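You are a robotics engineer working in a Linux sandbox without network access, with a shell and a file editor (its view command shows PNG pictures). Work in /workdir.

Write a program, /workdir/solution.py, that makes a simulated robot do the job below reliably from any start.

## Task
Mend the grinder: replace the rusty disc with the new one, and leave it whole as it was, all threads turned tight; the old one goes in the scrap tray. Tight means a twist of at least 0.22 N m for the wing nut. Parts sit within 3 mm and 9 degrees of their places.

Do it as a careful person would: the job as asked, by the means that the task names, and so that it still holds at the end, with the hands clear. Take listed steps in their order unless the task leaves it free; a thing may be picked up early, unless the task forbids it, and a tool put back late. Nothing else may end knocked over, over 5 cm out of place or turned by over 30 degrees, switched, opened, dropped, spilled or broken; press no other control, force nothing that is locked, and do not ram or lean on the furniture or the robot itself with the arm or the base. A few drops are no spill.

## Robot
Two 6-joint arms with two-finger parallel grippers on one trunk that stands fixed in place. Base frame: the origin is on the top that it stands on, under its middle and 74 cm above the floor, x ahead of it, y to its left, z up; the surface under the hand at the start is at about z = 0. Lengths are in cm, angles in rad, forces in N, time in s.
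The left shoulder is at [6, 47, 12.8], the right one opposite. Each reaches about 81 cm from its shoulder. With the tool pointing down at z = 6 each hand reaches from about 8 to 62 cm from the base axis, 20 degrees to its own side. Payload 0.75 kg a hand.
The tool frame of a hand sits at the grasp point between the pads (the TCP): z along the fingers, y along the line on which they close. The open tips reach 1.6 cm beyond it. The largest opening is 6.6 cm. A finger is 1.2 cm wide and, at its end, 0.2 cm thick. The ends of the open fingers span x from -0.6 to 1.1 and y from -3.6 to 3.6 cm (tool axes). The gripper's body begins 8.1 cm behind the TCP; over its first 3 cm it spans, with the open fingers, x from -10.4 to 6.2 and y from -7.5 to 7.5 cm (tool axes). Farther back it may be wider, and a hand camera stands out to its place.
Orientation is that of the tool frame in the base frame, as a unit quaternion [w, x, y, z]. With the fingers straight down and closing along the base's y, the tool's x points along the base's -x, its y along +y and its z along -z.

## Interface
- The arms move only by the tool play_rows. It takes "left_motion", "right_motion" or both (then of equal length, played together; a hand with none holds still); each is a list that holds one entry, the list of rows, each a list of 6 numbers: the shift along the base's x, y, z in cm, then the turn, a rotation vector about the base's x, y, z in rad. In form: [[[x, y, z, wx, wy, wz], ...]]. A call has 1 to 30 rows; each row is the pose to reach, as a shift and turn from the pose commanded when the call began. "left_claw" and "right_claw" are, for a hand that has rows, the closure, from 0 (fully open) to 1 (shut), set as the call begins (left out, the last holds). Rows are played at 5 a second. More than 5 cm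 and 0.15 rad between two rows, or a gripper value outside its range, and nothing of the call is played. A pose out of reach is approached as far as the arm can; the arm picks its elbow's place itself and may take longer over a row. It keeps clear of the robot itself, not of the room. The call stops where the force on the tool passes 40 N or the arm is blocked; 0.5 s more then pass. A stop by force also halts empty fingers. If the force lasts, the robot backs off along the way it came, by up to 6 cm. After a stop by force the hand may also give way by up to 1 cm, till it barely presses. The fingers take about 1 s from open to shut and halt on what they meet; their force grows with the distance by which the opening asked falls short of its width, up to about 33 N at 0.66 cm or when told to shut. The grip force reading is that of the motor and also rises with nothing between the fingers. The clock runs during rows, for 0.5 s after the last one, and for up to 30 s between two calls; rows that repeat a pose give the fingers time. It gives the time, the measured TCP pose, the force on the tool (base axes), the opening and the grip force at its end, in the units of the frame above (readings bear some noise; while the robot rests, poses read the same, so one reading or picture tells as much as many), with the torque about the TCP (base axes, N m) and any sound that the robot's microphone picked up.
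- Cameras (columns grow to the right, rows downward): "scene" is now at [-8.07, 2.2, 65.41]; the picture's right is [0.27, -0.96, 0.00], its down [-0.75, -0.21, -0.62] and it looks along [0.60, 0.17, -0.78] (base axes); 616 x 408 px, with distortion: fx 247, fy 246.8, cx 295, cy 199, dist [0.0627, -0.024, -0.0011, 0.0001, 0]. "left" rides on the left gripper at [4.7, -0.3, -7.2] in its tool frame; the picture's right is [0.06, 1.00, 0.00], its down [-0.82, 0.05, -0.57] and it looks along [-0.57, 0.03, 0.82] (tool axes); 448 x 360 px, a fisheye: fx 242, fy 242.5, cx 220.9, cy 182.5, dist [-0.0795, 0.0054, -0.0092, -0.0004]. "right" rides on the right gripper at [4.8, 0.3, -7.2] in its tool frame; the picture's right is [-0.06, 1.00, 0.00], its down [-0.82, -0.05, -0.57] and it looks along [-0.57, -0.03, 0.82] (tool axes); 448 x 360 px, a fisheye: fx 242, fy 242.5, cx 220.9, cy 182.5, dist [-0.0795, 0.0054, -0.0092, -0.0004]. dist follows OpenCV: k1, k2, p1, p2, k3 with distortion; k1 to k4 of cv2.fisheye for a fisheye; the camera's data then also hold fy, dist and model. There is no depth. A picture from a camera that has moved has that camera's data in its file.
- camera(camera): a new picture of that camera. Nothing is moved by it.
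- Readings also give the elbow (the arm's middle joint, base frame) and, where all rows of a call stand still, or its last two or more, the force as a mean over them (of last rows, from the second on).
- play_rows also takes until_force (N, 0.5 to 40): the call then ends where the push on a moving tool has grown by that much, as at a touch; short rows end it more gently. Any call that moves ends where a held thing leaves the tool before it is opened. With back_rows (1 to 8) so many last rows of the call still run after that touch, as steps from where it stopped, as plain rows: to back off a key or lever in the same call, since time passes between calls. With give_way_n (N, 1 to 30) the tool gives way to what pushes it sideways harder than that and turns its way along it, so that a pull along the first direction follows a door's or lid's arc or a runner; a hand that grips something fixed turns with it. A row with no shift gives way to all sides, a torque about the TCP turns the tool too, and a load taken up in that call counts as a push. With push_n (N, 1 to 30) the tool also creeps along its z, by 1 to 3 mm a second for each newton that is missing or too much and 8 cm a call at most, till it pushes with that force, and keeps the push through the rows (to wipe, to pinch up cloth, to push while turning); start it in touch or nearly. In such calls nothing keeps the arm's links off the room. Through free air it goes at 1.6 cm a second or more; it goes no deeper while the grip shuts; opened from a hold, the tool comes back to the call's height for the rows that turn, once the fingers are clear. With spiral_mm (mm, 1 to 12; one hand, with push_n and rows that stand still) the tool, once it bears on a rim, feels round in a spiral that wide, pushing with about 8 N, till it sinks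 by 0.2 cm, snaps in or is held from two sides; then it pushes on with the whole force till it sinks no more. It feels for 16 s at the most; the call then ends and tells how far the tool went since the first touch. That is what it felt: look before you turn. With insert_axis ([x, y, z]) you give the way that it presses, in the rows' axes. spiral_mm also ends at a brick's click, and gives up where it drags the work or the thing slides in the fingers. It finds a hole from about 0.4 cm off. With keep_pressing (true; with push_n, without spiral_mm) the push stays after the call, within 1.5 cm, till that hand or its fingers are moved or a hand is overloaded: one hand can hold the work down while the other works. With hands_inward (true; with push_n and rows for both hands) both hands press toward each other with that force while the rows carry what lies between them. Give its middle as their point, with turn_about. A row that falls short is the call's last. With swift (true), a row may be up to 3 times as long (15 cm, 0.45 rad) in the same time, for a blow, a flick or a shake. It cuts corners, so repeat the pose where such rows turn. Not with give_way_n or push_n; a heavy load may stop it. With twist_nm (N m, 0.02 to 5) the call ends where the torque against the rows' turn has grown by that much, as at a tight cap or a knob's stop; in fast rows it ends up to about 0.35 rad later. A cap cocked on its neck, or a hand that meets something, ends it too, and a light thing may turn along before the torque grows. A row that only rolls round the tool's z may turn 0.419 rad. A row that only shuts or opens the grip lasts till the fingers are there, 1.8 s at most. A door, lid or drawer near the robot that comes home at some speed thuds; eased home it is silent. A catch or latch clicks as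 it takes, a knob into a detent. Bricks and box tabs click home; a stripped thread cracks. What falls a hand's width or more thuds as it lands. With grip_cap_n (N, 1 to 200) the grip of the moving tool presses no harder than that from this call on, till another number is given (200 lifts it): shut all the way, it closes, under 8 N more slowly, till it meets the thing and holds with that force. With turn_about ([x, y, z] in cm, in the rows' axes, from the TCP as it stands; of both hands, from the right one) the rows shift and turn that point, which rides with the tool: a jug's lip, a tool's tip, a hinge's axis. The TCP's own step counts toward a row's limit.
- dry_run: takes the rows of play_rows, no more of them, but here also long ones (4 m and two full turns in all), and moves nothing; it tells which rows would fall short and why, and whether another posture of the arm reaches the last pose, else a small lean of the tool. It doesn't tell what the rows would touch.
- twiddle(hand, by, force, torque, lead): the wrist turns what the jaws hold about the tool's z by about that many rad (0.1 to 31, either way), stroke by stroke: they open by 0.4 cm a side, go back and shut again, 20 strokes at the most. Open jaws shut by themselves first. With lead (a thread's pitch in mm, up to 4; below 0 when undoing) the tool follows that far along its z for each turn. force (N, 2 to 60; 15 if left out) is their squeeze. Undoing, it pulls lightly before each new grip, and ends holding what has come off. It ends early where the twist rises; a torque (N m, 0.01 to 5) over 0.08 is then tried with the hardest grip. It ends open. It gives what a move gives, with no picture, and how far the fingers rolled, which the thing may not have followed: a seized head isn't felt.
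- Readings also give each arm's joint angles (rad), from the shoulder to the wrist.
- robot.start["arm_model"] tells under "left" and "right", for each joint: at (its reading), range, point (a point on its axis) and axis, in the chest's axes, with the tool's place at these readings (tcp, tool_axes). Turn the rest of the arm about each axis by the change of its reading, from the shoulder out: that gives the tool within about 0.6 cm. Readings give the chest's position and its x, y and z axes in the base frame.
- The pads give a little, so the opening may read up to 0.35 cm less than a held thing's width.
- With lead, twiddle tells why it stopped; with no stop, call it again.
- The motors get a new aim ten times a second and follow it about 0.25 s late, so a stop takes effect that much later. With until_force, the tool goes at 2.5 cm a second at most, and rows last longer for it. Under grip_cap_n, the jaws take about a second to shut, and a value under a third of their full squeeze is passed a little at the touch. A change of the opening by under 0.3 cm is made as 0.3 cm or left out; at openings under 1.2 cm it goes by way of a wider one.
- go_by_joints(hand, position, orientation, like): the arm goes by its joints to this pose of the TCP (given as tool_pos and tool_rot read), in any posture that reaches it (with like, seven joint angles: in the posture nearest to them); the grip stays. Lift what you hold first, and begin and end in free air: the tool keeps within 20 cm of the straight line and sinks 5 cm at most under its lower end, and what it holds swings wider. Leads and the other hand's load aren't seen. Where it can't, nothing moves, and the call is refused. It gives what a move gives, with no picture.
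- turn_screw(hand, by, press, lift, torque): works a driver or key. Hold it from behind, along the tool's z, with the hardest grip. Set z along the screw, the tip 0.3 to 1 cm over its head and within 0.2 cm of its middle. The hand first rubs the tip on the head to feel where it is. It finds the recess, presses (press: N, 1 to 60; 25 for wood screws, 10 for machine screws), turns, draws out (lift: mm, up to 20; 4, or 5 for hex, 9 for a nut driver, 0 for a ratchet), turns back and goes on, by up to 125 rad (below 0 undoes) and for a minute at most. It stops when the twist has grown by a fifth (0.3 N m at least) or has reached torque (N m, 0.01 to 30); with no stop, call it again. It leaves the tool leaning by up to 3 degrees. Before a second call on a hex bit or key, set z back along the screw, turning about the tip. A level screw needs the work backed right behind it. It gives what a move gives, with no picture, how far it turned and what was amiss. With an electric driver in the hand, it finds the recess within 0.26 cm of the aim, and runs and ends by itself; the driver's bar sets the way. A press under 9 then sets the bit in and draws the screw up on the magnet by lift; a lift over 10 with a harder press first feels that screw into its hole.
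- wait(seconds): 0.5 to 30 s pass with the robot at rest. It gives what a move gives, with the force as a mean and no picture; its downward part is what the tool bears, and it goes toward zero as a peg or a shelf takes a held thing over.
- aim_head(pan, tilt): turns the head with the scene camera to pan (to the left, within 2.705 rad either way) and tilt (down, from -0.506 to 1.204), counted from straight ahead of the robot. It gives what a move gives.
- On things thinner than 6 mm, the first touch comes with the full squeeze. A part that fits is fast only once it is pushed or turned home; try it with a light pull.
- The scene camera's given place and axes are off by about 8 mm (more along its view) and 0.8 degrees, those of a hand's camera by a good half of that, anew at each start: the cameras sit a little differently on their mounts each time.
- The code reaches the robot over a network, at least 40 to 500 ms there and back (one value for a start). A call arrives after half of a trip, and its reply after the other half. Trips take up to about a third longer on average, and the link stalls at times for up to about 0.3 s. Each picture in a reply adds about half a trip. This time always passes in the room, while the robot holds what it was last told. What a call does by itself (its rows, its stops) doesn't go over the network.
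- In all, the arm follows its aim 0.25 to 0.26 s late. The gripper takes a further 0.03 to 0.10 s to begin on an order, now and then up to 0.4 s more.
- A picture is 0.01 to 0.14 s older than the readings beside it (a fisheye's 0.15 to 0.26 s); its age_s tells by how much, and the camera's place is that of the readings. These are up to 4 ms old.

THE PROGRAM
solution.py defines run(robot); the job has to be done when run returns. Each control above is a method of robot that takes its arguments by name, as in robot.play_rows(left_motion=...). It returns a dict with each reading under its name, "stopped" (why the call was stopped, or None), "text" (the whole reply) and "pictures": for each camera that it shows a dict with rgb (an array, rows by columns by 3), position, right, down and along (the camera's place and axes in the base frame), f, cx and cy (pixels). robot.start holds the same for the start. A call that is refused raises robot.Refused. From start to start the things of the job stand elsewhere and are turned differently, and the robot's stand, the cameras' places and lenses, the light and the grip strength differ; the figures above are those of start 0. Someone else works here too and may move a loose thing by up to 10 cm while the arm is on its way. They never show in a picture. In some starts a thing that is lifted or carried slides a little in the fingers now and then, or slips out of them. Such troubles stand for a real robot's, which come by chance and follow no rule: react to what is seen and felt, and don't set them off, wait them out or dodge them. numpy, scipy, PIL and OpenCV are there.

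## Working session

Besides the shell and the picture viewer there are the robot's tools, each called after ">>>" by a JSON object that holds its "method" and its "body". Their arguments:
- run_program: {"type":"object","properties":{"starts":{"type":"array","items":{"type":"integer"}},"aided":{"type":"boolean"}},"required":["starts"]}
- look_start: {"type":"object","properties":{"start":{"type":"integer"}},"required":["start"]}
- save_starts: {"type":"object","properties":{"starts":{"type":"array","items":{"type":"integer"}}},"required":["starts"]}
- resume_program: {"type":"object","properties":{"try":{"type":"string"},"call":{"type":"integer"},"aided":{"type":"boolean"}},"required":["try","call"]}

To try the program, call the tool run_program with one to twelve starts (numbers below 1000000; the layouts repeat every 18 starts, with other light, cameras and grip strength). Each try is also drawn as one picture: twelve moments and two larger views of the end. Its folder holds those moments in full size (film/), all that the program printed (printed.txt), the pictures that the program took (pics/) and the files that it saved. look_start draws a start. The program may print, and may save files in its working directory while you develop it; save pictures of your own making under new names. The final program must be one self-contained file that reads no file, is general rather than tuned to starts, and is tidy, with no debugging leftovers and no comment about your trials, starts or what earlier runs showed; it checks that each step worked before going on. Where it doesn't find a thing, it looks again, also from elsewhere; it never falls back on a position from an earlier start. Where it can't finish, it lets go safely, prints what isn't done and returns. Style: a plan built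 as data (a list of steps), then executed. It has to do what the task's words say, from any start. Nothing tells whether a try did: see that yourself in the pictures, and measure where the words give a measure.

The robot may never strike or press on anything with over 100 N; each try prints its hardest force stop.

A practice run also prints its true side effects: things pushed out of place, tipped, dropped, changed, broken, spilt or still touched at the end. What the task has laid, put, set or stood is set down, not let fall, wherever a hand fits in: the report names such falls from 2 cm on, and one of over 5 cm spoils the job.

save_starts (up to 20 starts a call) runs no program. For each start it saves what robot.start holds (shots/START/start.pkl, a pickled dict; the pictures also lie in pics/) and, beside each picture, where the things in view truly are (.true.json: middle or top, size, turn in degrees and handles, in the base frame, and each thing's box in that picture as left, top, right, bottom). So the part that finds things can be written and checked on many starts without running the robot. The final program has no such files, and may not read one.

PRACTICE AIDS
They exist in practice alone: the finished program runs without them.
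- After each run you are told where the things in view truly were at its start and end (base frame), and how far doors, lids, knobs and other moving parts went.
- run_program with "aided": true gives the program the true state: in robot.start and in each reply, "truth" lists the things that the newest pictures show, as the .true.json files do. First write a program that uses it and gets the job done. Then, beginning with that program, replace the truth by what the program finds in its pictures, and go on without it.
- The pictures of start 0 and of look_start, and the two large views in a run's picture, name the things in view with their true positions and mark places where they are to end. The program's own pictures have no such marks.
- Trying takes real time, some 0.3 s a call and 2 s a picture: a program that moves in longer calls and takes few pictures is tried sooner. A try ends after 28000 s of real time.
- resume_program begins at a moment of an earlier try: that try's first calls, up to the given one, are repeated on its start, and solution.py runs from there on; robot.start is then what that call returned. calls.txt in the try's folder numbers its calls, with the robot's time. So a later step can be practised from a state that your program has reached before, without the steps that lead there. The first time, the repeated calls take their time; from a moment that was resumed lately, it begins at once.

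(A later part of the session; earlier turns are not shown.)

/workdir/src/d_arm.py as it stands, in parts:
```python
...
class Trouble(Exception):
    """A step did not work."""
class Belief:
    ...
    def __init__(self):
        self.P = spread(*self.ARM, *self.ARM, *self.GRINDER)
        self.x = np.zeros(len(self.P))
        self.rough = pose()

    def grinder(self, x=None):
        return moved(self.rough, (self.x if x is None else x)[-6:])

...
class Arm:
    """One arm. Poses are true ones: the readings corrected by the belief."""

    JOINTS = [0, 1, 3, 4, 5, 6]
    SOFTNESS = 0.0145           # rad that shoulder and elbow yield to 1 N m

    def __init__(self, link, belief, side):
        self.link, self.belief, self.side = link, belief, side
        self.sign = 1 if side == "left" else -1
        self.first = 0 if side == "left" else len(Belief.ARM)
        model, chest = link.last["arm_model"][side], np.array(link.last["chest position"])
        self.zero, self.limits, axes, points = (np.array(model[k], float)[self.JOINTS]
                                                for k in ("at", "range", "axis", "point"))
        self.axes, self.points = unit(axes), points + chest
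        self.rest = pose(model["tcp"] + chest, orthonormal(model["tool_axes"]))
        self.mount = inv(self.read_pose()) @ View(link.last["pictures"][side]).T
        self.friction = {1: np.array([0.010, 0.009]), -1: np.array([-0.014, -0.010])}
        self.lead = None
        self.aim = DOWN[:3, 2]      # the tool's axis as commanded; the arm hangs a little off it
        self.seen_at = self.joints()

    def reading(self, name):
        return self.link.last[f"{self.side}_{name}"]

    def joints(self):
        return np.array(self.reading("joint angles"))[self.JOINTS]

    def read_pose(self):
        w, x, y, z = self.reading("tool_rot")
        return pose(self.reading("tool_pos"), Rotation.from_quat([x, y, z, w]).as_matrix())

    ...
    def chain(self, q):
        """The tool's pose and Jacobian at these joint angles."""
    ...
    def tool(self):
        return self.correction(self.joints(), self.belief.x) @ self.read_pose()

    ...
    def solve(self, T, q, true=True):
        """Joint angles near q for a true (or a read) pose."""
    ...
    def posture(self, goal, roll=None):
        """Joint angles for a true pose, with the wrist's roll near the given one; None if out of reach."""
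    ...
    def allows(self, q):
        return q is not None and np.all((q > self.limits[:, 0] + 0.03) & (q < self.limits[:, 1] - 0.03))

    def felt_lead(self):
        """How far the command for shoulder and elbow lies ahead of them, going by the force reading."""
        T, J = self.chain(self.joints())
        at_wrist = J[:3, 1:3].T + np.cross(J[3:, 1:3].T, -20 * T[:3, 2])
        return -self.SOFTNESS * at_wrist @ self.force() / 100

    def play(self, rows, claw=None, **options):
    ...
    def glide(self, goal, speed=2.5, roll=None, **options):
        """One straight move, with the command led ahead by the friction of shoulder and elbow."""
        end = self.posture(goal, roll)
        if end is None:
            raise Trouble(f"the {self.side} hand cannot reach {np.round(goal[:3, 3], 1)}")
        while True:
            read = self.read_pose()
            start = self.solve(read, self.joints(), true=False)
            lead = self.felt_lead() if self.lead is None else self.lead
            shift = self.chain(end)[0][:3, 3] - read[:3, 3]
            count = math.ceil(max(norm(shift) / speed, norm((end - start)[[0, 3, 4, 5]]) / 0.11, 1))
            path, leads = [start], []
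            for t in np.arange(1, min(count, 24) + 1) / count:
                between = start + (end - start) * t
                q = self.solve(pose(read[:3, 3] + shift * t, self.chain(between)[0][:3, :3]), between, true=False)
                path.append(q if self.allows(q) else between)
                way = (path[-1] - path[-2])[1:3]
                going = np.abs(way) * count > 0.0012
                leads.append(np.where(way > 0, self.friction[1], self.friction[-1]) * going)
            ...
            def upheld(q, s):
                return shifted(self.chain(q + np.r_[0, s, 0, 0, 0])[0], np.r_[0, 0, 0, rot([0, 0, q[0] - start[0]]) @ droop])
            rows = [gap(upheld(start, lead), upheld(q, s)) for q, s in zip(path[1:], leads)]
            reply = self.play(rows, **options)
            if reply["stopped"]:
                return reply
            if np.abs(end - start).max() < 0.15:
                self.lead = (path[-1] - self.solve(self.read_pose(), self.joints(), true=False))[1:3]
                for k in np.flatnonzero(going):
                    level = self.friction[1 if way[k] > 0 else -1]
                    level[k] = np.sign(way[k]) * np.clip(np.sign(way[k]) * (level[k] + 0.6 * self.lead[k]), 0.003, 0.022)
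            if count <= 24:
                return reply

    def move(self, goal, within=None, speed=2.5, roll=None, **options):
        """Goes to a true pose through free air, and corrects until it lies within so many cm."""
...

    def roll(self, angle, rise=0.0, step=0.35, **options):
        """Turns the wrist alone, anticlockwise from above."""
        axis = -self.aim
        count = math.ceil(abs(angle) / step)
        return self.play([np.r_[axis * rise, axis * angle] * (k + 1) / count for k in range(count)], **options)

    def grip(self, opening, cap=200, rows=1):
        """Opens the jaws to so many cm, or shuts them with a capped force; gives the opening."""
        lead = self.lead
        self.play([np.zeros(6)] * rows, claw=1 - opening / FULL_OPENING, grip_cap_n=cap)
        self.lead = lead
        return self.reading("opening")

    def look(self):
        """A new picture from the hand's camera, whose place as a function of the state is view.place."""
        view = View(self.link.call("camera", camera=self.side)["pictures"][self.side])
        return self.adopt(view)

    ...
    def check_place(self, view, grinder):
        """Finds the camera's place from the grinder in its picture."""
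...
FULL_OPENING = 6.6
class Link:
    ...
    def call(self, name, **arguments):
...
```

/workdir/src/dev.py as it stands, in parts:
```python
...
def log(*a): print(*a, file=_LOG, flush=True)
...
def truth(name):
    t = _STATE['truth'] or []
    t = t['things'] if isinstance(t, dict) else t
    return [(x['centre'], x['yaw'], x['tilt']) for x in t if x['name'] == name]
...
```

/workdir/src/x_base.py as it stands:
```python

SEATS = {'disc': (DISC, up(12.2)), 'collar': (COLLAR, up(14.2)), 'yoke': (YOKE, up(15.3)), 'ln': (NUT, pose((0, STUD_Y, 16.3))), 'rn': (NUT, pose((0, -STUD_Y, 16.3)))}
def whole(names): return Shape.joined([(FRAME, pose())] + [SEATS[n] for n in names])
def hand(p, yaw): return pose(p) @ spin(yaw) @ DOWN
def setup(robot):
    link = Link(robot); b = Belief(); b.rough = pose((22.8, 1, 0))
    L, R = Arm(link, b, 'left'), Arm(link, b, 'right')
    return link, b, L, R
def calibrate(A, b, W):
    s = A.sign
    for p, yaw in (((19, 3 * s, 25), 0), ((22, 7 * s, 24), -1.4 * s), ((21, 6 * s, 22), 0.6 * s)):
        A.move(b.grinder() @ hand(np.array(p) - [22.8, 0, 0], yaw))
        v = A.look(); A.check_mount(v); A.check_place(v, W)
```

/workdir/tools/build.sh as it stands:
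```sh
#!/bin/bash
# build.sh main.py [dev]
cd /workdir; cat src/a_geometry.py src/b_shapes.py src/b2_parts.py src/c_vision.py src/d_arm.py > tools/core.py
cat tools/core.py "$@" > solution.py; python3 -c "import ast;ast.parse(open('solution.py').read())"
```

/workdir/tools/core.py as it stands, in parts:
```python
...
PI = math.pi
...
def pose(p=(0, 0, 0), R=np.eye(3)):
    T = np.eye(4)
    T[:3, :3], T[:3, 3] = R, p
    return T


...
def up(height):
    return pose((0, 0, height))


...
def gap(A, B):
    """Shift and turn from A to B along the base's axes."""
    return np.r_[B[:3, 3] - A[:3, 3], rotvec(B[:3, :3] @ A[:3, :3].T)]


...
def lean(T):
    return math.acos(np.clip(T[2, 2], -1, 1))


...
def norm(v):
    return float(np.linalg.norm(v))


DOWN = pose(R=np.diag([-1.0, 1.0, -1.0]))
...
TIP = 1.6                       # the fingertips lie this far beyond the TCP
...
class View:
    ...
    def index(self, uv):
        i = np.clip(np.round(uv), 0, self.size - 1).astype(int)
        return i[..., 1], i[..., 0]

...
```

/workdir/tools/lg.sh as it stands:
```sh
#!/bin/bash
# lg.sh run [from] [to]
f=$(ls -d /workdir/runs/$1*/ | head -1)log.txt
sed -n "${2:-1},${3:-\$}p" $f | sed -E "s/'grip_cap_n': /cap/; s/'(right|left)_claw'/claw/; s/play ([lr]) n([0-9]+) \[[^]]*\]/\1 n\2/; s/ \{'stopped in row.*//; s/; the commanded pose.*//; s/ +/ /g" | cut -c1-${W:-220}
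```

View /workdir/view/a.png

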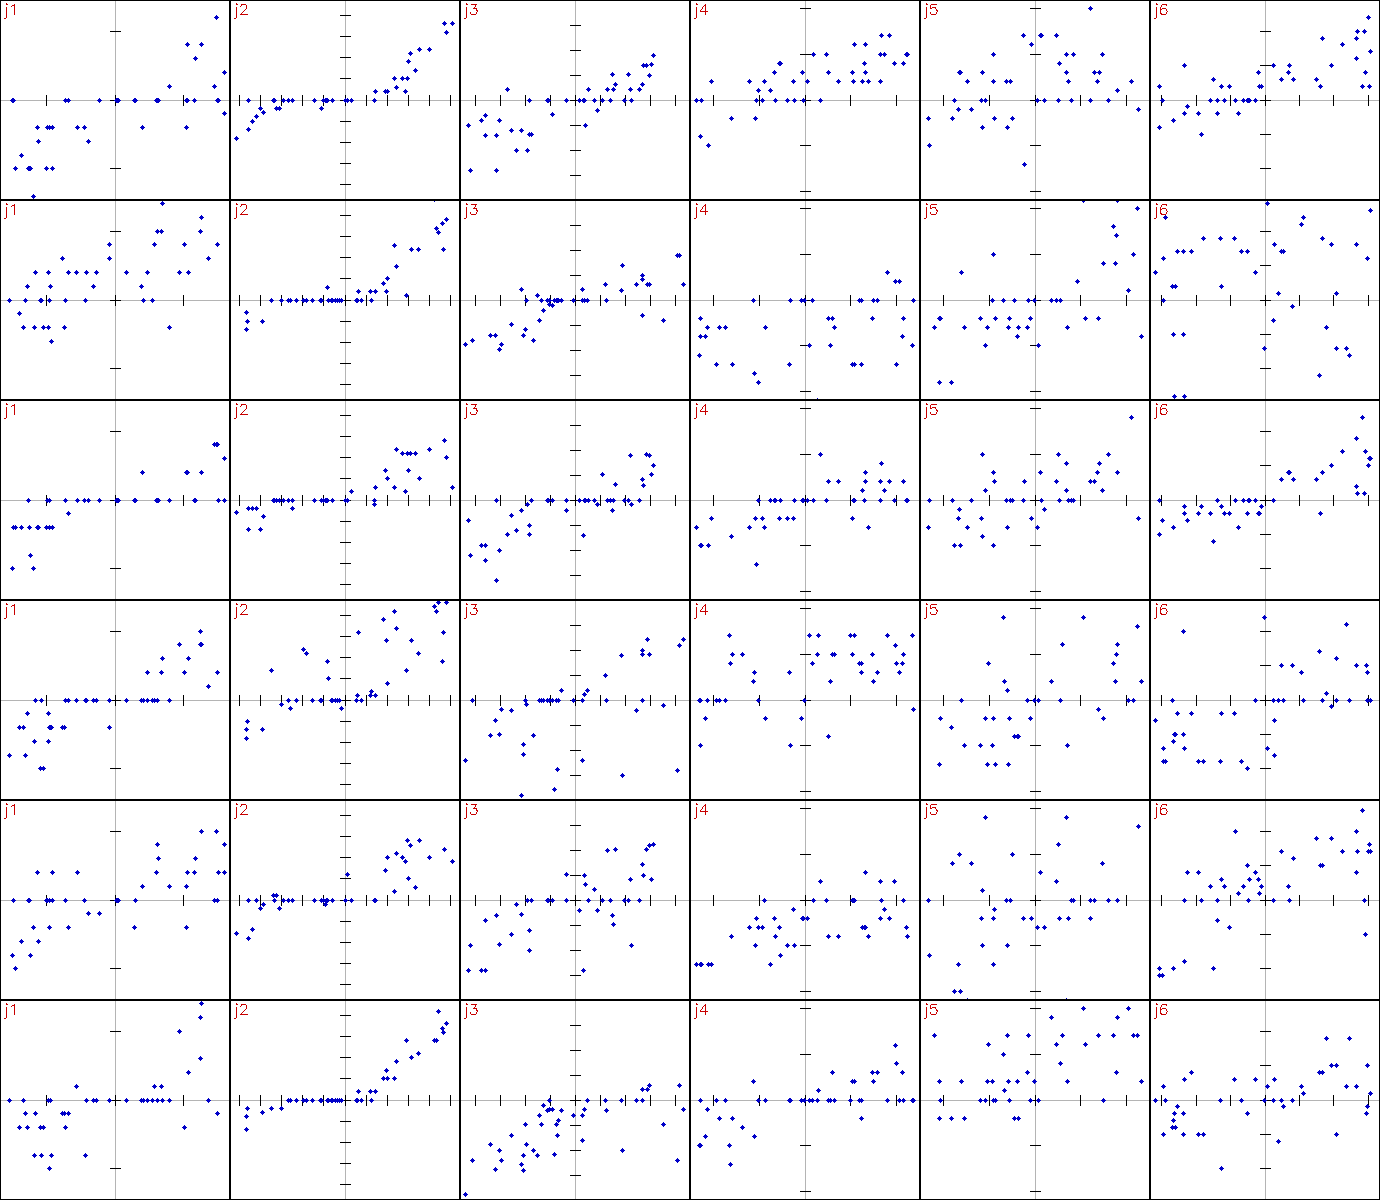

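```bash
cd /workdir && python3 - <<'EOF'
s=open('src/d_arm.py').read()
s=s.replace('''        self.friction = {1: np.array([0.010, 0.009]), -1: np.array([-0.014, -0.010])}
''','''        self.friction = {way: np.array(levels) for way, levels in self.FRICTION.items()}
''')
s=s.replace('''1 N m

''','''1 N m
    FRICTION = {1: (0.008, 0.008), -1: (-0.015, -0.008)}    # rad that they trail their command, either way

''')
s=s.replace('''            shift = self.chain(end)[0][:3, 3] - read[:3, 3]
''','''            if abs(end[1] - start[1]) < 0.005:
                end = self.spare_shoulder(end, start[1])
            shift = self.chain(end)[0][:3, 3] - read[:3, 3]
''')
s=s.replace('''    def felt_lead(self):''','''    def spare_shoulder(self, q, shoulder):
        """The same place with the sticky shoulder left where it is, at the cost of a slight lean."""
        J, q = self.chain(q)[1][:3], q.copy()
        q[2:5] -= np.linalg.solve(J[:, 2:5], J[:, 1]) * (shoulder - q[1])
        q[1] = shoulder
        return q

    def felt_lead(self):''')
s=s.replace('''                for k in np.flatnonzero(going):
                    level = self.friction[1 if way[k] > 0 else -1]
                    level[k] = np.sign(way[k]) * np.clip(np.sign(way[k]) * (level[k] + 0.6 * self.lead[k]), 0.003, 0.022)
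''','''                for k in np.flatnonzero(going & (np.abs(self.lead) < 0.01)):
                    sign = 1 if way[k] > 0 else -1
                    level, usual = self.friction[sign], self.FRICTION[sign][k]
                    level[k] = np.clip(level[k] + 0.5 * self.lead[k], usual - 0.005, usual + 0.005)
''')
s=s.replace('''    def roll(self''','''    def bear(self, depth, rows=3, **options):
        """Sets the command so far below (or above) the place where the arm bears on nothing."""
        J = self.chain(self.joints())[1]
        step = np.r_[0, 0, -depth, 0, 0, 0] - J[:, 1:3] @ self.felt_lead()
        return self.play([step * min(1, (k + 1) / rows) for k in range(rows + 2)], **options)

    def roll(self''')
open('src/d_arm.py','w').write(s)
EOF
cat > src/x2.py <<'EOF'
def take_nut(A, b, W, key, yaw, rise=0, roll=None):
    N = b.grinder() @ SEATS[key][1]
    A.move(N @ hand((0, 0, 5), yaw), roll=roll); A.grip(5)
    g = N @ hand((0, 0, TIP + 0.35 + rise), yaw)
    A.move(up(1.5) @ g, 0.15, 1); A.check_place(A.look(), W)
    N = b.grinder() @ SEATS[key][1]
    g = N @ hand((0, 0, TIP + 0.35 + rise), yaw)
    A.move(g, 0.12, 0.5)
    return g
def unscrew(A, g):
    for k in range(22):
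        A.grip(0, 30)
        A.roll(PI, 0.05, 0.3)
        z0 = A.tool()[2, 3]
        if k >= 10:
            A.bear(-0.9)
            if A.tool()[2, 3] - z0 > 0.25: break
            A.bear(0)
        log('STROKE', k, truth('wing nut'), truth('masa grinder'))
        A.grip(5); A.roll(-PI)
        g = up(0.05) @ g
        if norm(gap(A.tool(), g) * [1, 1, 1, 6, 6, 6]) > 0.25: A.move(g, 0.15, 0.5)
def run(robot):
    link, b, L, R = setup(robot); W = whole(SEATS)
    L.move(hand((22, 28, 28), 0))
    calibrate(R, b, W)
    g = take_nut(R, b, W, 'rn', -PI / 2, roll=2.7)
    log(truth('wing nut'), R.joints())
    unscrew(R, g)
    R.look(); log(truth('wing nut'))
    R.move(up(2) @ R.tool()); R.look(); log(truth('wing nut'))
    pickle.dump((b, R.aim, L.aim), open('state.pkl', 'wb')) if 0 else None
    # back on
    R.move(up(1.3) @ g, 0.08, 0.5, roll=-2.5); R.look(); log(truth('wing nut'))
    for k in range(22):
        if k == 0:
            R.bear(1.0, 6); log(truth('wing nut')); R.look()
        R.roll(-PI, -0.05, 0.15 if k < 2 or k > 13 else 0.3, twist_nm=0.2)
        log('ON', k, truth('wing nut'), truth('masa grinder'))
        if link.last['stopped']: break
        if k == 0:
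            z0 = R.tool()[2, 3]; R.bear(-0.9); log('pull', R.tool()[2, 3] - z0); R.bear(0.5)
        R.bear(0)
        R.grip(5); R.roll(PI)
        g2 = up(0.9 - 0.05 * k) @ g
        if norm(gap(R.tool(), g2) * [1, 1, 1, 6, 6, 6]) > 0.25: R.move(g2, 0.15, 0.5)
        R.grip(0, 30)
    R.look()
EOF
tools/build.sh src/x_base.py src/x2.py src/dev.py
```

```text
(no output)
```

>>> {"method": "run_program", "body": {"starts": [0], "aided": true}}

```text
start 0: the program crashed; ended at 136 s after 64 calls; force stops 1, the hardest at 40 N; side effects: mill nut1 is still touched; picture: runs/014_start0/film.png
truly, at the start (base frame, cm): new disc middle [23.4, -28.4, 1.9], turned 97.0 degrees; brass collar middle [22.8, 1.0, 14.7], turned -90.0 degrees; red yoke middle [22.8, 1.0, 16.8], turned -90.0 degrees; wing nut middle [22.8, 7.2, 17.3], turned -90.0 degrees; wing nut middle [22.8, -5.2, 17.3], turned -90.0 degrees; rusty disc middle [22.8, 1.0, 13.2], turned -90.0 degrees; mill scrap top [28.2, 25.4, 0.4], turned -57.0 degrees; masa grinder middle [20.0, 1.0, 8.6], turned -90.0 degrees; spares board middle [28.9, -25.1, 0.5], turned -88.0 degrees; scrap tray middle [28.2, 25.4, 1.1], turned -57.0 degrees
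truly, at the end (base frame, cm): new disc middle [23.4, -28.4, 1.9], turned 97.0 degrees; brass collar middle [22.6, 1.1, 14.9], turned -92.0 degrees; red yoke middle [22.6, 1.1, 17.0], turned -92.0 degrees; wing nut middle [22.8, 7.4, 17.3], turned -92.0 degrees; wing nut middle [22.4, -5.0, 18.3], turned -112.0 degrees; rusty disc middle [22.6, 1.0, 13.4], turned -92.0 degrees; mill scrap top [28.2, 25.4, 0.4], turned -57.0 degrees; masa grinder middle [19.8, 1.0, 8.8], turned -92.0 degrees; spares board middle [28.9, -25.1, 0.5], turned -88.0 degrees; scrap tray middle [28.2, 25.4, 1.1], turned -57.0 degrees; masa grinder leaflet middle [56.8, 38.2, 13.3], turned -83.0 degrees
Traceback (most recent call last):
  File "solution.py", line 681, in call
    reply = getattr(self.robot, name)(**arguments)
Refused: row 1 steps farther than a row can; nothing moved

The above exception was the direct cause of the following exception:

Traceback (most recent call last):
  File "solution.py", line 799, in run
    try: _run(robot)
         ~~~~^^^^^^^
  File "solution.py", line 730, in run
    R.move(up(2) @ R.tool()); R.look(); log(truth('wing nut'))
    ~~~~~~^^^^^^^^^^^^^^^^^^
  File "solution.py", line 607, in move
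    if self.glide(goal, speed, roll, **options)["stopped"]:
       ~~~~~~~~~~^^^^^^^^^^^^^^^^^^^^^^^^^^^^^^
  File "solution.py", line 592, in glide
    reply = self.play(rows, **options)
  File "solution.py", line 555, in play
    reply = self.link.call("play_rows", **options)
  File "solution.py", line 763, in _logged
    r = _call(self, name, **a); _STATE['n'] += 1
  File "solution.py", line 683, in call
    raise Trouble(f"{name} was refused: {refusal}") from refusal
<run_path>.Trouble: play_rows was refused: row 1 steps farther than a row can; nothing moved
```

```bash
cd /workdir; tools/lg.sh 014 14 | sed 's/(\[22.., 7.., 17.3\], -9..0, 0), //' | awk '/STROKE 9/{p=1} p||/STROKE/' | grep -v "claw: 0.24" | head -150
```

```text
STROKE 0 [([22.8, -5.2, 17.4], 89.0, 0)] [([20.0, 1.0, 8.6], -90.0, 0)]
STROKE 1 [([22.8, -5.2, 17.4], -91.0, 0)] [([20.0, 1.0, 8.6], -90.0, 0)]
STROKE 2 [([22.8, -5.2, 17.5], 88.0, 0)] [([20.0, 1.0, 8.6], -90.0, 0)]
STROKE 3 [([22.8, -5.2, 17.5], -93.0, 0)] [([20.0, 1.0, 8.6], -90.0, 0)]
STROKE 4 [([22.8, -5.2, 17.6], 73.0, 0)] [([20.0, 1.0, 8.6], -90.0, 0)]
STROKE 5 [([22.8, -5.2, 17.6], -113.0, 0)] [([20.0, 1.0, 8.6], -90.0, 0)]
STROKE 6 [([22.8, -5.2, 17.6], 66.0, 0)] [([20.0, 1.0, 8.6], -90.0, 0)]
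STROKE 7 [([22.8, -5.2, 17.7], -114.0, 0)] [([20.0, 1.0, 8.6], -90.0, 0)]
STROKE 8 [([22.8, -5.2, 17.7], 66.0, 0)] [([20.0, 1.0, 8.6], -90.0, 0)]
STROKE 9 [([22.8, -5.2, 17.8], -115.0, 0)] [([20.0, 1.0, 8.6], -90.0, 0)]
#52 t114 r n9 -> [23.32 -5.77 18.70] lean 0.2 hd -91 F [1.40 2.00 0.90] Tz 0.0 op 5.02 gf 0.0 
#53 t116 r n1 {cap30, claw: 1.0} -> [23.37 -5.73 18.70] lean 0.2 hd -91 F [0.65 1.41 0.28] Tz 0.02 op 1.22 gf 33.5 
#54 t119 r n11 -> [23.36 -5.70 18.76] lean 0.4 hd 88 F [-0.10 0.20 0.40] Tz -0.04 op 1.22 gf 33.3 
#55 t120 r n5 -> [23.33 -5.75 18.77] lean 0.7 hd 89 F [-0.52 -0.12 -12.68] Tz -0.03 op 1.22 gf 32.7 
#56 t122 r n5 -> [23.33 -5.78 18.01] lean 2.1 hd 89 F [0.50 -1.37 24.17] Tz -0.05 op 1.22 gf 33.4 stopped in row 5 (right hand): the force on the tool passed its limit at 40 N (the readings are from after the stop)
STROKE 10 [([22.8, -5.3, 17.9], 67.0, 0)] [([19.9, 1.0, 8.6], -90.0, 0)]
#58 t126 r n9 -> [23.20 -5.89 18.14] lean 4.4 hd -91 F [-2.20 -4.20 -1.00] Tz -0.02 op 4.99 gf 0.1 {'stops so far': '1, the hardest at 40 N'}
#59 t128 r n6 -> [23.37 -5.62 18.78] lean 0.1 hd -91 F [2.60 4.50 1.50] Tz 0.01 op 4.99 gf 0.1 {'stops so far': '1, the hardest at 40 N'}
#60 t130 r n1 {cap30, claw: 1.0} -> [23.33 -5.67 18.77] lean 0.1 hd -91 F [0.38 1.82 0.37] Tz 0.03 op 1.22 gf 32.5 {'stops so far': '1, the hardest at 40 N'}
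#61 t133 r n11 -> [23.32 -5.88 18.83] lean 1.8 hd 88 F [-0.50 -2.50 3.30] Tz -0.01 op 1.22 gf 32.5 {'stops so far': '1, the hardest at 40 N'}
#62 t135 r n5 -> [23.01 -5.66 19.29] lean 2.1 hd 89 F [-1.48 0.68 -23.36] Tz -0.04 op 1.22 gf 33.0 {'stops so far': '1, the hardest at 40 N'}
#63 camera right
[([22.8, 7.3, 17.3], -92.0, 2), ([22.4, -5.0, 18.3], -112.0, 2)]
cpu 1.501218897
belief [0.00 0.00 0.00 0.00 0.00 0.00 0.00 0.00 0.00 0.00 0.00 0.00 0.00 0.00 0.00 0.00 0.00 0.00 0.00 0.00] [0.16 0.31 -0.12 -3.00 0.24 0.72 0.26 -0.05 -0.36 0.20 0.74 -0.05 -0.32 0.35 0.01 0.00 -0.00 0.00 0.01 -0.01] [
```

```bash
cd /workdir && python3 - <<'EOF'
s=open('src/d_arm.py').read()
a=s.index('    SOFTNESS ='); b=s.index('    def __init__(self, link, belief, side)')
s=s[:a]+'''    PLAY = np.array([0.002, 0.011, 0.008, 0.003, 0.003, 0.003])     # rad that friction holds each joint back

'''+s[b:]
a=s.index('        self.friction = {way'); b=s.index('        self.seen_at = self.joints()')
s=s[:a]+'''        self.told = self.solve(pose(self.read_pose()[:3, 3] + [0, 0, 0.7], DOWN[:3, :3]), self.joints(), true=False)
        self.droop, self.play_width = self.told - self.posed(), self.PLAY.copy()
'''+s[b:]
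a=s.index('    def felt_lead(self)'); b=s.index('    def look(self)')
s=s[:a]+'''    def posed(self):
        """The joint angles that give the pose read."""
        return self.solve(self.read_pose(), self.joints(), true=False)

    def play(self, path, claw=None, **options):
        """Commands one set of joint angles after the other, and keeps track of the command."""
        if claw is not None:
            options[f"{self.side}_claw"] = float(np.clip(claw, 0, 1))
        origin, before = self.chain(self.told)[0], self.posed()
        options[f"{self.side}_motion"] = [[gap(origin, self.chain(q)[0]).tolist() for q in path]]
        reply = self.link.call("play_rows", **options)
        if "now the measured one" in reply["text"] or "out of reach" in reply["text"]:
            self.told = self.posed()
        elif reply["stopped"]:
            way = path[-1] - self.told
            self.told = self.told + way * np.clip((self.posed() - before) @ way / (way @ way + 1e-9), 0, 1)
        else:
            self.told = path[-1].copy()
        return reply

    def glide(self, goal, speed=2.5, roll=None, free=True, **options):
        """One straight move, with the command led ahead by the joints' friction.

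        A goal beyond what the tool touches makes it press; in free air the miss refines the lead."""
        end = self.posture(goal, roll)
        if end is None:
            raise Trouble(f"the {self.side} hand cannot reach {np.round(goal[:3, 3], 1)}")
        start, read = self.posed(), self.read_pose()
        if abs(end[1] - start[1]) < 0.005:
            end = self.spare_shoulder(end, start[1])
        shift = self.chain(end)[0][:3, 3] - read[:3, 3]
        count = math.ceil(max(norm(shift) / speed, norm((end - start)[[0, 3, 4, 5]]) / 0.1, 1))
        last, path = start, []
        for t in np.arange(1, count + 1) / count:
            between = start + (end - start) * t
            q = self.solve(pose(read[:3, 3] + shift * t, self.chain(between)[0][:3, :3]), between, true=False)
            q = q if self.allows(q) else between
            way, last = np.sign(q - last) * (np.abs(q - last) * count > 0.0012), q
            path.append(q + self.droop + way * self.play_width)
        path = [(self.told + path[0]) / 2] * (norm(path[0] - self.told) > 0.06) + path
        path += [path[-1]] * 2 + [end + self.droop] * 2
        for first in range(-(-len(path) % 30), len(path), 30):
            reply = self.play(path[max(first, 0):first + 30], **options)
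            if reply["stopped"]:
                return reply
        if free:
            miss = np.clip(end - self.posed(), -0.02, 0.02)
            if np.abs(end - start).max() > 0.06:
                self.droop += miss
            else:
                self.droop += 0.4 * miss
                self.play_width = np.clip(self.play_width + 0.3 * way * miss, 0.6 * self.PLAY, 1.6 * self.PLAY)
        return reply

    def move(self, goal, within=None, speed=2.5, roll=None, **options):
        """Goes to a true pose through free air, and corrects until it lies within so many cm."""
        for _ in range(1 if within is None else 9):
            if self.glide(goal, speed, roll, **options)["stopped"]:
                raise Trouble(f"the {self.side} arm was stopped: {self.link.last['stopped']}")
            if within is None or self.off(goal) < within:
                break

    def off(self, goal):
        return norm(gap(self.tool(), goal) * [1, 1, 0.8, 6, 6, 6])

    def bear(self, depth, rows=3):
        """Sets the command so far below (or above) the place where the arm bears on nothing."""
        q = self.posed()
        aim = q + self.droop + np.linalg.solve(self.chain(q)[1], [0, 0, -depth, 0, 0, 0])
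        return self.play([*np.linspace(self.told, aim, rows + 1)[1:], aim, aim])

    def roll(self, angle, step=0.3, **options):
        """Turns the wrist alone, anticlockwise from above."""
        count = math.ceil(abs(angle) / step)
        return self.play(np.linspace(self.told, self.told - np.r_[np.zeros(5), angle], count + 1)[1:], **options)

    def grip(self, opening, cap=200, rows=1):
        """Opens the jaws to so many cm, or shuts them with a capped force; gives the opening."""
        self.play([self.told] * rows, claw=1 - opening / FULL_OPENING, grip_cap_n=cap)
        return self.reading("opening")

'''+s[b:]
open('src/d_arm.py','w').write(s)
EOF
cat > src/x3.py <<'EOF'
def run(robot):
    link, b, L, R = setup(robot)
    rng = np.random.default_rng(0)
    for A, cs in ((L, ((22.8, 7.2, 22), (30, 25, 8), (20, 28, 20))), (R, ((22.8, -5.2, 22), (22.8, 1, 22), (28, -25, 8)))):
      for c in cs:
        A.move(hand(np.array(c) + [0, 0, 2], 0))
        for i in range(3):
            g = hand(np.array(c) + rng.normal(size=3) * [.5, .5, .1], -1.57 * A.sign * (i > 0))
            A.move(up(1.5) @ g); out = []
            for k in range(5):
                A.glide(g, 1); e = gap(A.tool(), g); out.append('%3.0f %3.0f %3.0f %2.0f' % (*(e[:3] * 100), np.degrees(norm(e[3:])) * 10))
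            log('ERR', ' | '.join(out), np.round(A.play_width * 1000), np.round(A.droop * 1000))
EOF
tools/build.sh src/x_base.py src/x3.py src/dev.py
```

```text
(no output)
```

>>> {"method": "run_program", "body": {"starts": [0,3]}}

```text
start 0: the program ran to its end; ended at 244 s after 114 calls; force stops 0; side effects: none; picture: runs/015_start0/film.png
truly, at the start (base frame, cm): new disc middle [23.4, -28.4, 1.9], turned 97.0 degrees; brass collar middle [22.8, 1.0, 14.7], turned -90.0 degrees; red yoke middle [22.8, 1.0, 16.8], turned -90.0 degrees; wing nut middle [22.8, 7.2, 17.3], turned -90.0 degrees; wing nut middle [22.8, -5.2, 17.3], turned -90.0 degrees; rusty disc middle [22.8, 1.0, 13.2], turned -90.0 degrees; mill scrap top [28.2, 25.4, 0.4], turned -57.0 degrees; masa grinder middle [20.0, 1.0, 8.6], turned -90.0 degrees; spares board middle [28.9, -25.1, 0.5], turned -88.0 degrees; scrap tray middle [28.2, 25.4, 1.1], turned -57.0 degrees
truly, at the end (base frame, cm): new disc middle [23.4, -28.4, 1.9], turned 97.0 degrees; brass collar middle [22.8, 0.9, 14.7], turned -90.0 degrees; red yoke middle [22.8, 1.0, 16.8], turned -90.0 degrees; wing nut middle [22.8, 7.2, 17.3], turned -90.0 degrees; wing nut middle [22.8, -5.2, 17.3], turned -66.0 degrees; rusty disc middle [22.8, 1.0, 13.2], turned -90.0 degrees; mill scrap top [28.2, 25.4, 0.4], turned -57.0 degrees; spares board middle [28.9, -25.1, 0.5], turned -88.0 degrees; scrap tray middle [28.2, 25.4, 1.1], turned -57.0 degrees; masa grinder middle [20.0, 1.0, 8.6], turned -90.0 degrees; pink t-shirt middle [58.6, -37.6, 3.3], its own corners (two of the hem, then the upper outer ends) [[49.3, -39.8, 0.6], [57.9, -41.7, 0.2], [66.4, -44.7, 0.2], [54.7, -28.3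, 0.1]], the middle of its top edge [67.5, -34.1, 1.5], 22% lying open; masa grinder leaflet middle [56.8, 38.2, 13.3], turned -83.0 degrees

start 3: the program ran to its end; ended at 231 s after 114 calls; force stops 0; side effects: none; picture: runs/015_start3/film.png
truly, at the start (base frame, cm): new disc middle [18.9, -29.7, 1.7], turned -59.0 degrees; brass collar middle [22.8, 1.0, 14.7], turned -90.0 degrees; red yoke middle [22.8, 1.0, 16.8], turned -90.0 degrees; wing nut middle [22.8, 7.2, 17.3], turned -90.0 degrees; wing nut middle [22.8, -5.2, 17.3], turned -90.0 degrees; rusty disc middle [22.8, 1.0, 13.2], turned -90.0 degrees; mill scrap top [26.4, 34.2, 0.4], turned -123.0 degrees; masa grinder middle [20.0, 1.0, 8.6], turned -90.0 degrees; spares board middle [27.0, -26.5, 0.5], turned -89.0 degrees; scrap tray middle [26.4, 34.2, 1.1], turned -123.0 degrees
truly, at the end (base frame, cm): new disc middle [18.9, -29.7, 1.7], turned -59.0 degrees; brass collar middle [22.8, 1.0, 14.7], turned -90.0 degrees; red yoke middle [22.8, 1.0, 16.8], turned -90.0 degrees; wing nut middle [22.8, 7.2, 17.3], turned -90.0 degrees; wing nut middle [22.8, -5.2, 17.3], turned -84.0 degrees; rusty disc middle [22.8, 1.0, 13.2], turned -90.0 degrees; mill scrap top [26.4, 34.2, 0.4], turned -123.0 degrees; spares board middle [27.0, -26.5, 0.5], turned -89.0 degrees; scrap tray middle [26.4, 34.2, 1.1], turned -123.0 degrees; masa grinder middle [20.0, 1.0, 8.6], turned -90.0 degrees; pink t-shirt middle [58.6, -37.6, 3.3], its own corners (two of the hem, then the upper outer ends) [[49.3, -39.8, 0.6], [57.9, -41.7, 0.2], [66.4, -44.7, 0.2], [54.7, -28.3, 0.1]], the middle of its top edge [67.5, -34.1, 1.5], 22% lying open; masa grinder leaflet middle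 [56.4, 38.5, 13.3], turned -93.0 degrees
```

```bash
cd /workdir; grep -h ERR runs/015*/log.txt | sed 's/\. */ /g'
```

```text
ERR  -1   0 -20  2 |  -1   1   3  2 |  -1   1   1  2 |   0   1  -1  2 |   3   2  -2  3 [2 9 7 2 3 4 ] [  1 -7 -24 0 11 5 ]
ERR  42  38  26 17 |   6  -9 -16  3 |   9 -16 -16  0 |   3   2 -19  2 |   3  -3  -6  2 [ 2 10 7 2 4 4 ] [  0 -9 -16 -2 1 6 ]
ERR  -4   7  13  2 |   1  -2  -4  3 |   1  -6  18  5 |   0  -6 -19  4 |  -3   0   1  1 [ 2 12 5 2 2 2 ] [  0 -11 -18 -4 1 6 ]
ERR  -2   3  10  5 |   2  13   2  3 |   5   3   3  3 |  -4  -5   2  2 |  -3  -4   1  2 [ 3 10 7 3 3 2 ] [  5 -6 -15 -3 6 10 ]
ERR  -1  -5   5  3 |  -3  -1  -1  3 |  -3  -2  -1  3 |   2   4  -1  2 | -11   1  -1  3 [3 9 7 3 4 2 ] [  2 -9 -10 -2 -1 8 ]
ERR  -6   4  -4  3 |  -1   1   1  3 |  -2   1  -1  3 | -12   1  -3  5 |   0  -5  -3  2 [ 3 10 8 2 2 3 ] [  3 -7 -13 -2 -1 9 ]
ERR  -5   0  -7  2 |  -3  -3  -0  2 |  -2  -2  -1  2 |  -1   0  -2  2 |   1   7  -2  2 [ 3 10 9 3 4 5 ] [  4 3 -14 -1 1 7 ]
ERR  -5  -0  -7  4 |   2  -5   4  6 | -12   6  -7  1 |   2  -8  -0  6 |  -6   2  -2  3 [ 3 10 9 3 2 3 ] [  4 -5 -13 -2 -0 9 ]
ERR   2   1   8  3 |  -2   4 -10  3 |  -1   4  -5  2 |   3  -8   8  4 |  -1  -4  -0  3 [2 7 7 2 2 2 ] [  3 -3 -13 -1 -3 9 ]
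ERR  -0   0  -5  4 |   3   0   7  3 |  -0  -4  -4  3 |   4   9  11  3 |  -7  -5   3  4 [ 2 12 8 3 2 3 ] [ -0 -10 -22 -1 9 4 ]
ERR  -7  -8  -3  3 |  -0  -1  -7  2 |  12  20  17  8 |  -1   1 -10  1 |  -4  -3  -2  3 [ 2 12 5 3 2 2 ] [  1 -13 -16 -3 3 7 ]
ERR  -6 -11 -10  3 |  -2  -5 -10  2 |   3  -0  -5  2 |   3  -7   3  2 |  -4  11   1  4 [ 2 12 8 2 2 3 ] [  2 -8 -19 -4 3 6 ]
ERR   9  -6   5  3 |  -8   2 -13  4 |  -6  20 -22  3 |   5   6 -26  4 |   1   3  -6  2 [ 2 15 8 3 5 2 ] [ -1 -2 -36 -2 14 2 ]
ERR   5 -18  14  3 |  14   9 -20  3 |  -2  -5   8  1 |  -2  -3   4  1 |  -2  -3   6  1 [ 2 15 10 2 5 3 ] [ -1 -9 -32 -2 15 2 ]
ERR  -2 -17  78  8 |   0  -1 -17  4 |  10  11 -12  2 |   6  -1 -32  3 |   0  -7   3  3 [ 2 14 7 4 3 3 ] [ -0 -8 -33 -5 13 5 ]
ERR  -2 -10  12  4 |   6  11  20  4 |  -4  -2  -9  3 | -11  -8  -3  2 |   8  11  12  4 [3 9 5 4 2 2 ] [  1 -4 -16 -0 3 4 ]
ERR -22 -18 -14  5 |  -3  -3  -6  2 |  -3  -7  -4  1 |   6  -4   2  3 |  -2   3   4  2 [3 9 8 4 2 3 ] [  4 -8 -13 -4 0 10 ]
ERR  -2   2  -4  7 |  -1  -1  -2  4 |  -2  -1  -2  4 |  -2  -2  -3  4 |  12   2  11  3 [ 2 10 6 3 2 2 ] [  2 -8 -13 -3 -1 9 ]
ERR -10   2  13  0 | -12   3 -28  3 |  -4 -11  20  4 |  -2  -7  -6  2 |  -8  -2   9  1 [ 3 11 5 3 2 4 ] [ -0 -9 -21 2 8 6 ]
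ERR  -4   8  -6  3 |   2  -7  18  3 |  -3  -5 -14  0 |  -6   4   2  3 |  -6   4  -0  3 [ 3 11 5 3 3 4 ] [  1 -11 -18 -3 6 3 ]
ERR -17   5  -7  1 |   7   2   6  3 |   4   4  -7  3 |   4   8  -5  3 |   7 -11  18  6 [ 2 13 5 2 4 3 ] [ -1 -13 -18 -1 6 4 ]
ERR  -9   9 -12  3 |  -6   4  -6  2 |  10 -11  14  3 |   9  -0  -1  3 |  -1   8  -3  3 [ 2 10 6 3 4 4 ] [  2 -4 -17 -1 7 7 ]
ERR   4  -9  13  4 |   3  -8   3  5 |  -8  10  -0  2 |   3  -6  -0  5 |   3   2   1  4 [3 9 6 3 2 2 ] [  5 -4 -13 -4 2 10 ]
ERR  -2   7  17  3 |  -1   9  11  3 |   2   5 -10  6 |   1   2  -4  2 |   5  -2  -4  2 [ 3 10 6 2 4 2 ] [  3 -9 -12 -4 2 9 ]
ERR  -0   2  -5  3 |  -0   1  -4  2 |   3   2  -3  2 |   2   2  -4  2 |  -3   0  -3  2 [ 3 10 7 3 3 5 ] [  2 -1 -12 -1 1 5 ]
ERR  -7   3  -6  4 |  -2   4  -6  3 |   3   3   1  3 |  -9  -4  -1  2 |  11  10  -2  3 [ 1 10 8 4 3 3 ] [  3 -7 -13 -1 1 9 ]
ERR   2  -4  -5  2 |  -2  -0  -5  2 |  -7   2  -4  2 |  -2   5  -4  3 |   6  -9  20  2 [1 8 9 3 5 2 ] [  4 -2 -15 -2 1 10 ]
ERR   4  -3  11  3 |   5   0  -3  3 |   4  -1  -5  2 |   6  -3   0  3 |  -2  -3   0  1 [ 2 13 8 2 4 2 ] [ -0 -9 -25 -2 14 5 ]
ERR  -9  -6  20  2 |  -3   3 -25  3 |  -0   7  -4  3 |   2  -0  -6  1 |   1  -4   0  2 [ 2 13 5 2 2 3 ] [  3 -15 -13 -7 -0 8 ]
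ERR  -9 -12  -0  7 |  -6   7  -7  2 | -12   1  -8  1 |   8   7   8  3 |   3  -7  -1  2 [ 2 13 5 2 2 4 ] [  3 -14 -15 -8 -0 9 ]
ERR  -4 -11  42  6 |   6  -6  17  3 |   1  -2  14  3 |  -1  -6  36  4 |  -3  15 -47  3 [ 2 12 7 2 2 4 ] [  0 -9 -36 -1 20 6 ]
ERR   1 -12  52  5 |   4  13   9  2 |   3  13   0  2 |   3   2 -44  5 |  11  -1 -33  6 [ 2 14 13 2 5 2 ] [  1 -7 -28 -7 8 5 ]
ERR -10 -10  75  6 |   2  -5 -19  2 |   3  -7  -7  2 |   2  -7  26  1 |   2   2   4  1 [ 2 15 7 2 5 2 ] [  0 -14 -32 -7 12 7 ]
ERR   6  -0  12  4 |   3   4  -3  5 |  -1  -0  -1  4 |  -1  -1  -1  4 |   2  -6  -0  4 [ 3 12 7 2 5 5 ] [  2 -4 -16 -3 8 8 ]
ERR  15  -3   3  2 |  -2  10  -2  2 |  -9  -6  -0  4 |   0  -1  -2  3 |  -7   3  -5  3 [ 3 12 7 2 4 3 ] [  3 -12 -11 -5 -1 13 ]
ERR   7   5   1  2 |   7   5   1  2 |   7   5  -0  2 |  -3  -0  -0  3 |  -0  -2  -1  4 [ 3 12 7 3 4 4 ] [  3 -15 -7 -6 -2 13 ]
```

```bash
cd /workdir && python3 - <<'EOF'
s=open('src/x2.py').read()
s=s.replace("A.roll(PI, 0.05, 0.3)","A.roll(PI)").replace("R.roll(-PI, -0.05, 0.15","R.roll(-PI, 0.15").replace("A.bear(-0.9)","A.bear(-0.8)").replace("R.bear(-0.9)","R.bear(-0.8)")
s=s.replace("    pickle.dump((b, R.aim, L.aim), open('state.pkl', 'wb')) if 0 else None\n","").replace("R.bear(1.0, 6)","R.glide(up(0.2) @ g, 0.2, free=False)")
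open('src/x2.py','w').write(s)
EOF
tools/build.sh src/x_base.py src/x2.py src/dev.py
```

```text
(no output)
```

>>> {"method": "run_program", "body": {"starts": [0], "aided": true}}

```text
start 0: the program ran to its end; ended at 404 s after 177 calls; force stops 0; side effects: none; picture: runs/016_start0/film.png
truly, at the start (base frame, cm): new disc middle [23.4, -28.4, 1.9], turned 97.0 degrees; brass collar middle [22.8, 1.0, 14.7], turned -90.0 degrees; red yoke middle [22.8, 1.0, 16.8], turned -90.0 degrees; wing nut middle [22.8, 7.2, 17.3], turned -90.0 degrees; wing nut middle [22.8, -5.2, 17.3], turned -90.0 degrees; rusty disc middle [22.8, 1.0, 13.2], turned -90.0 degrees; mill scrap top [28.2, 25.4, 0.4], turned -57.0 degrees; masa grinder middle [20.0, 1.0, 8.6], turned -90.0 degrees; spares board middle [28.9, -25.1, 0.5], turned -88.0 degrees; scrap tray middle [28.2, 25.4, 1.1], turned -57.0 degrees
truly, at the end (base frame, cm): new disc middle [23.4, -28.4, 1.9], turned 97.0 degrees; brass collar middle [22.7, 0.6, 14.7], turned -92.0 degrees; red yoke middle [22.7, 0.6, 16.8], turned -92.0 degrees; wing nut middle [23.0, 6.8, 17.3], turned -92.0 degrees; wing nut middle [14.5, -10.6, 0.7], turned 34.0 degrees; rusty disc middle [22.7, 0.6, 13.2], turned -92.0 degrees; mill scrap top [28.2, 25.4, 0.4], turned -57.0 degrees; masa grinder middle [19.9, 0.7, 8.6], turned -92.0 degrees; spares board middle [28.9, -25.1, 0.5], turned -88.0 degrees; scrap tray middle [28.2, 25.4, 1.1], turned -57.0 degrees; masa grinder leaflet middle [56.8, 38.2, 13.3], turned -83.0 degrees
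```

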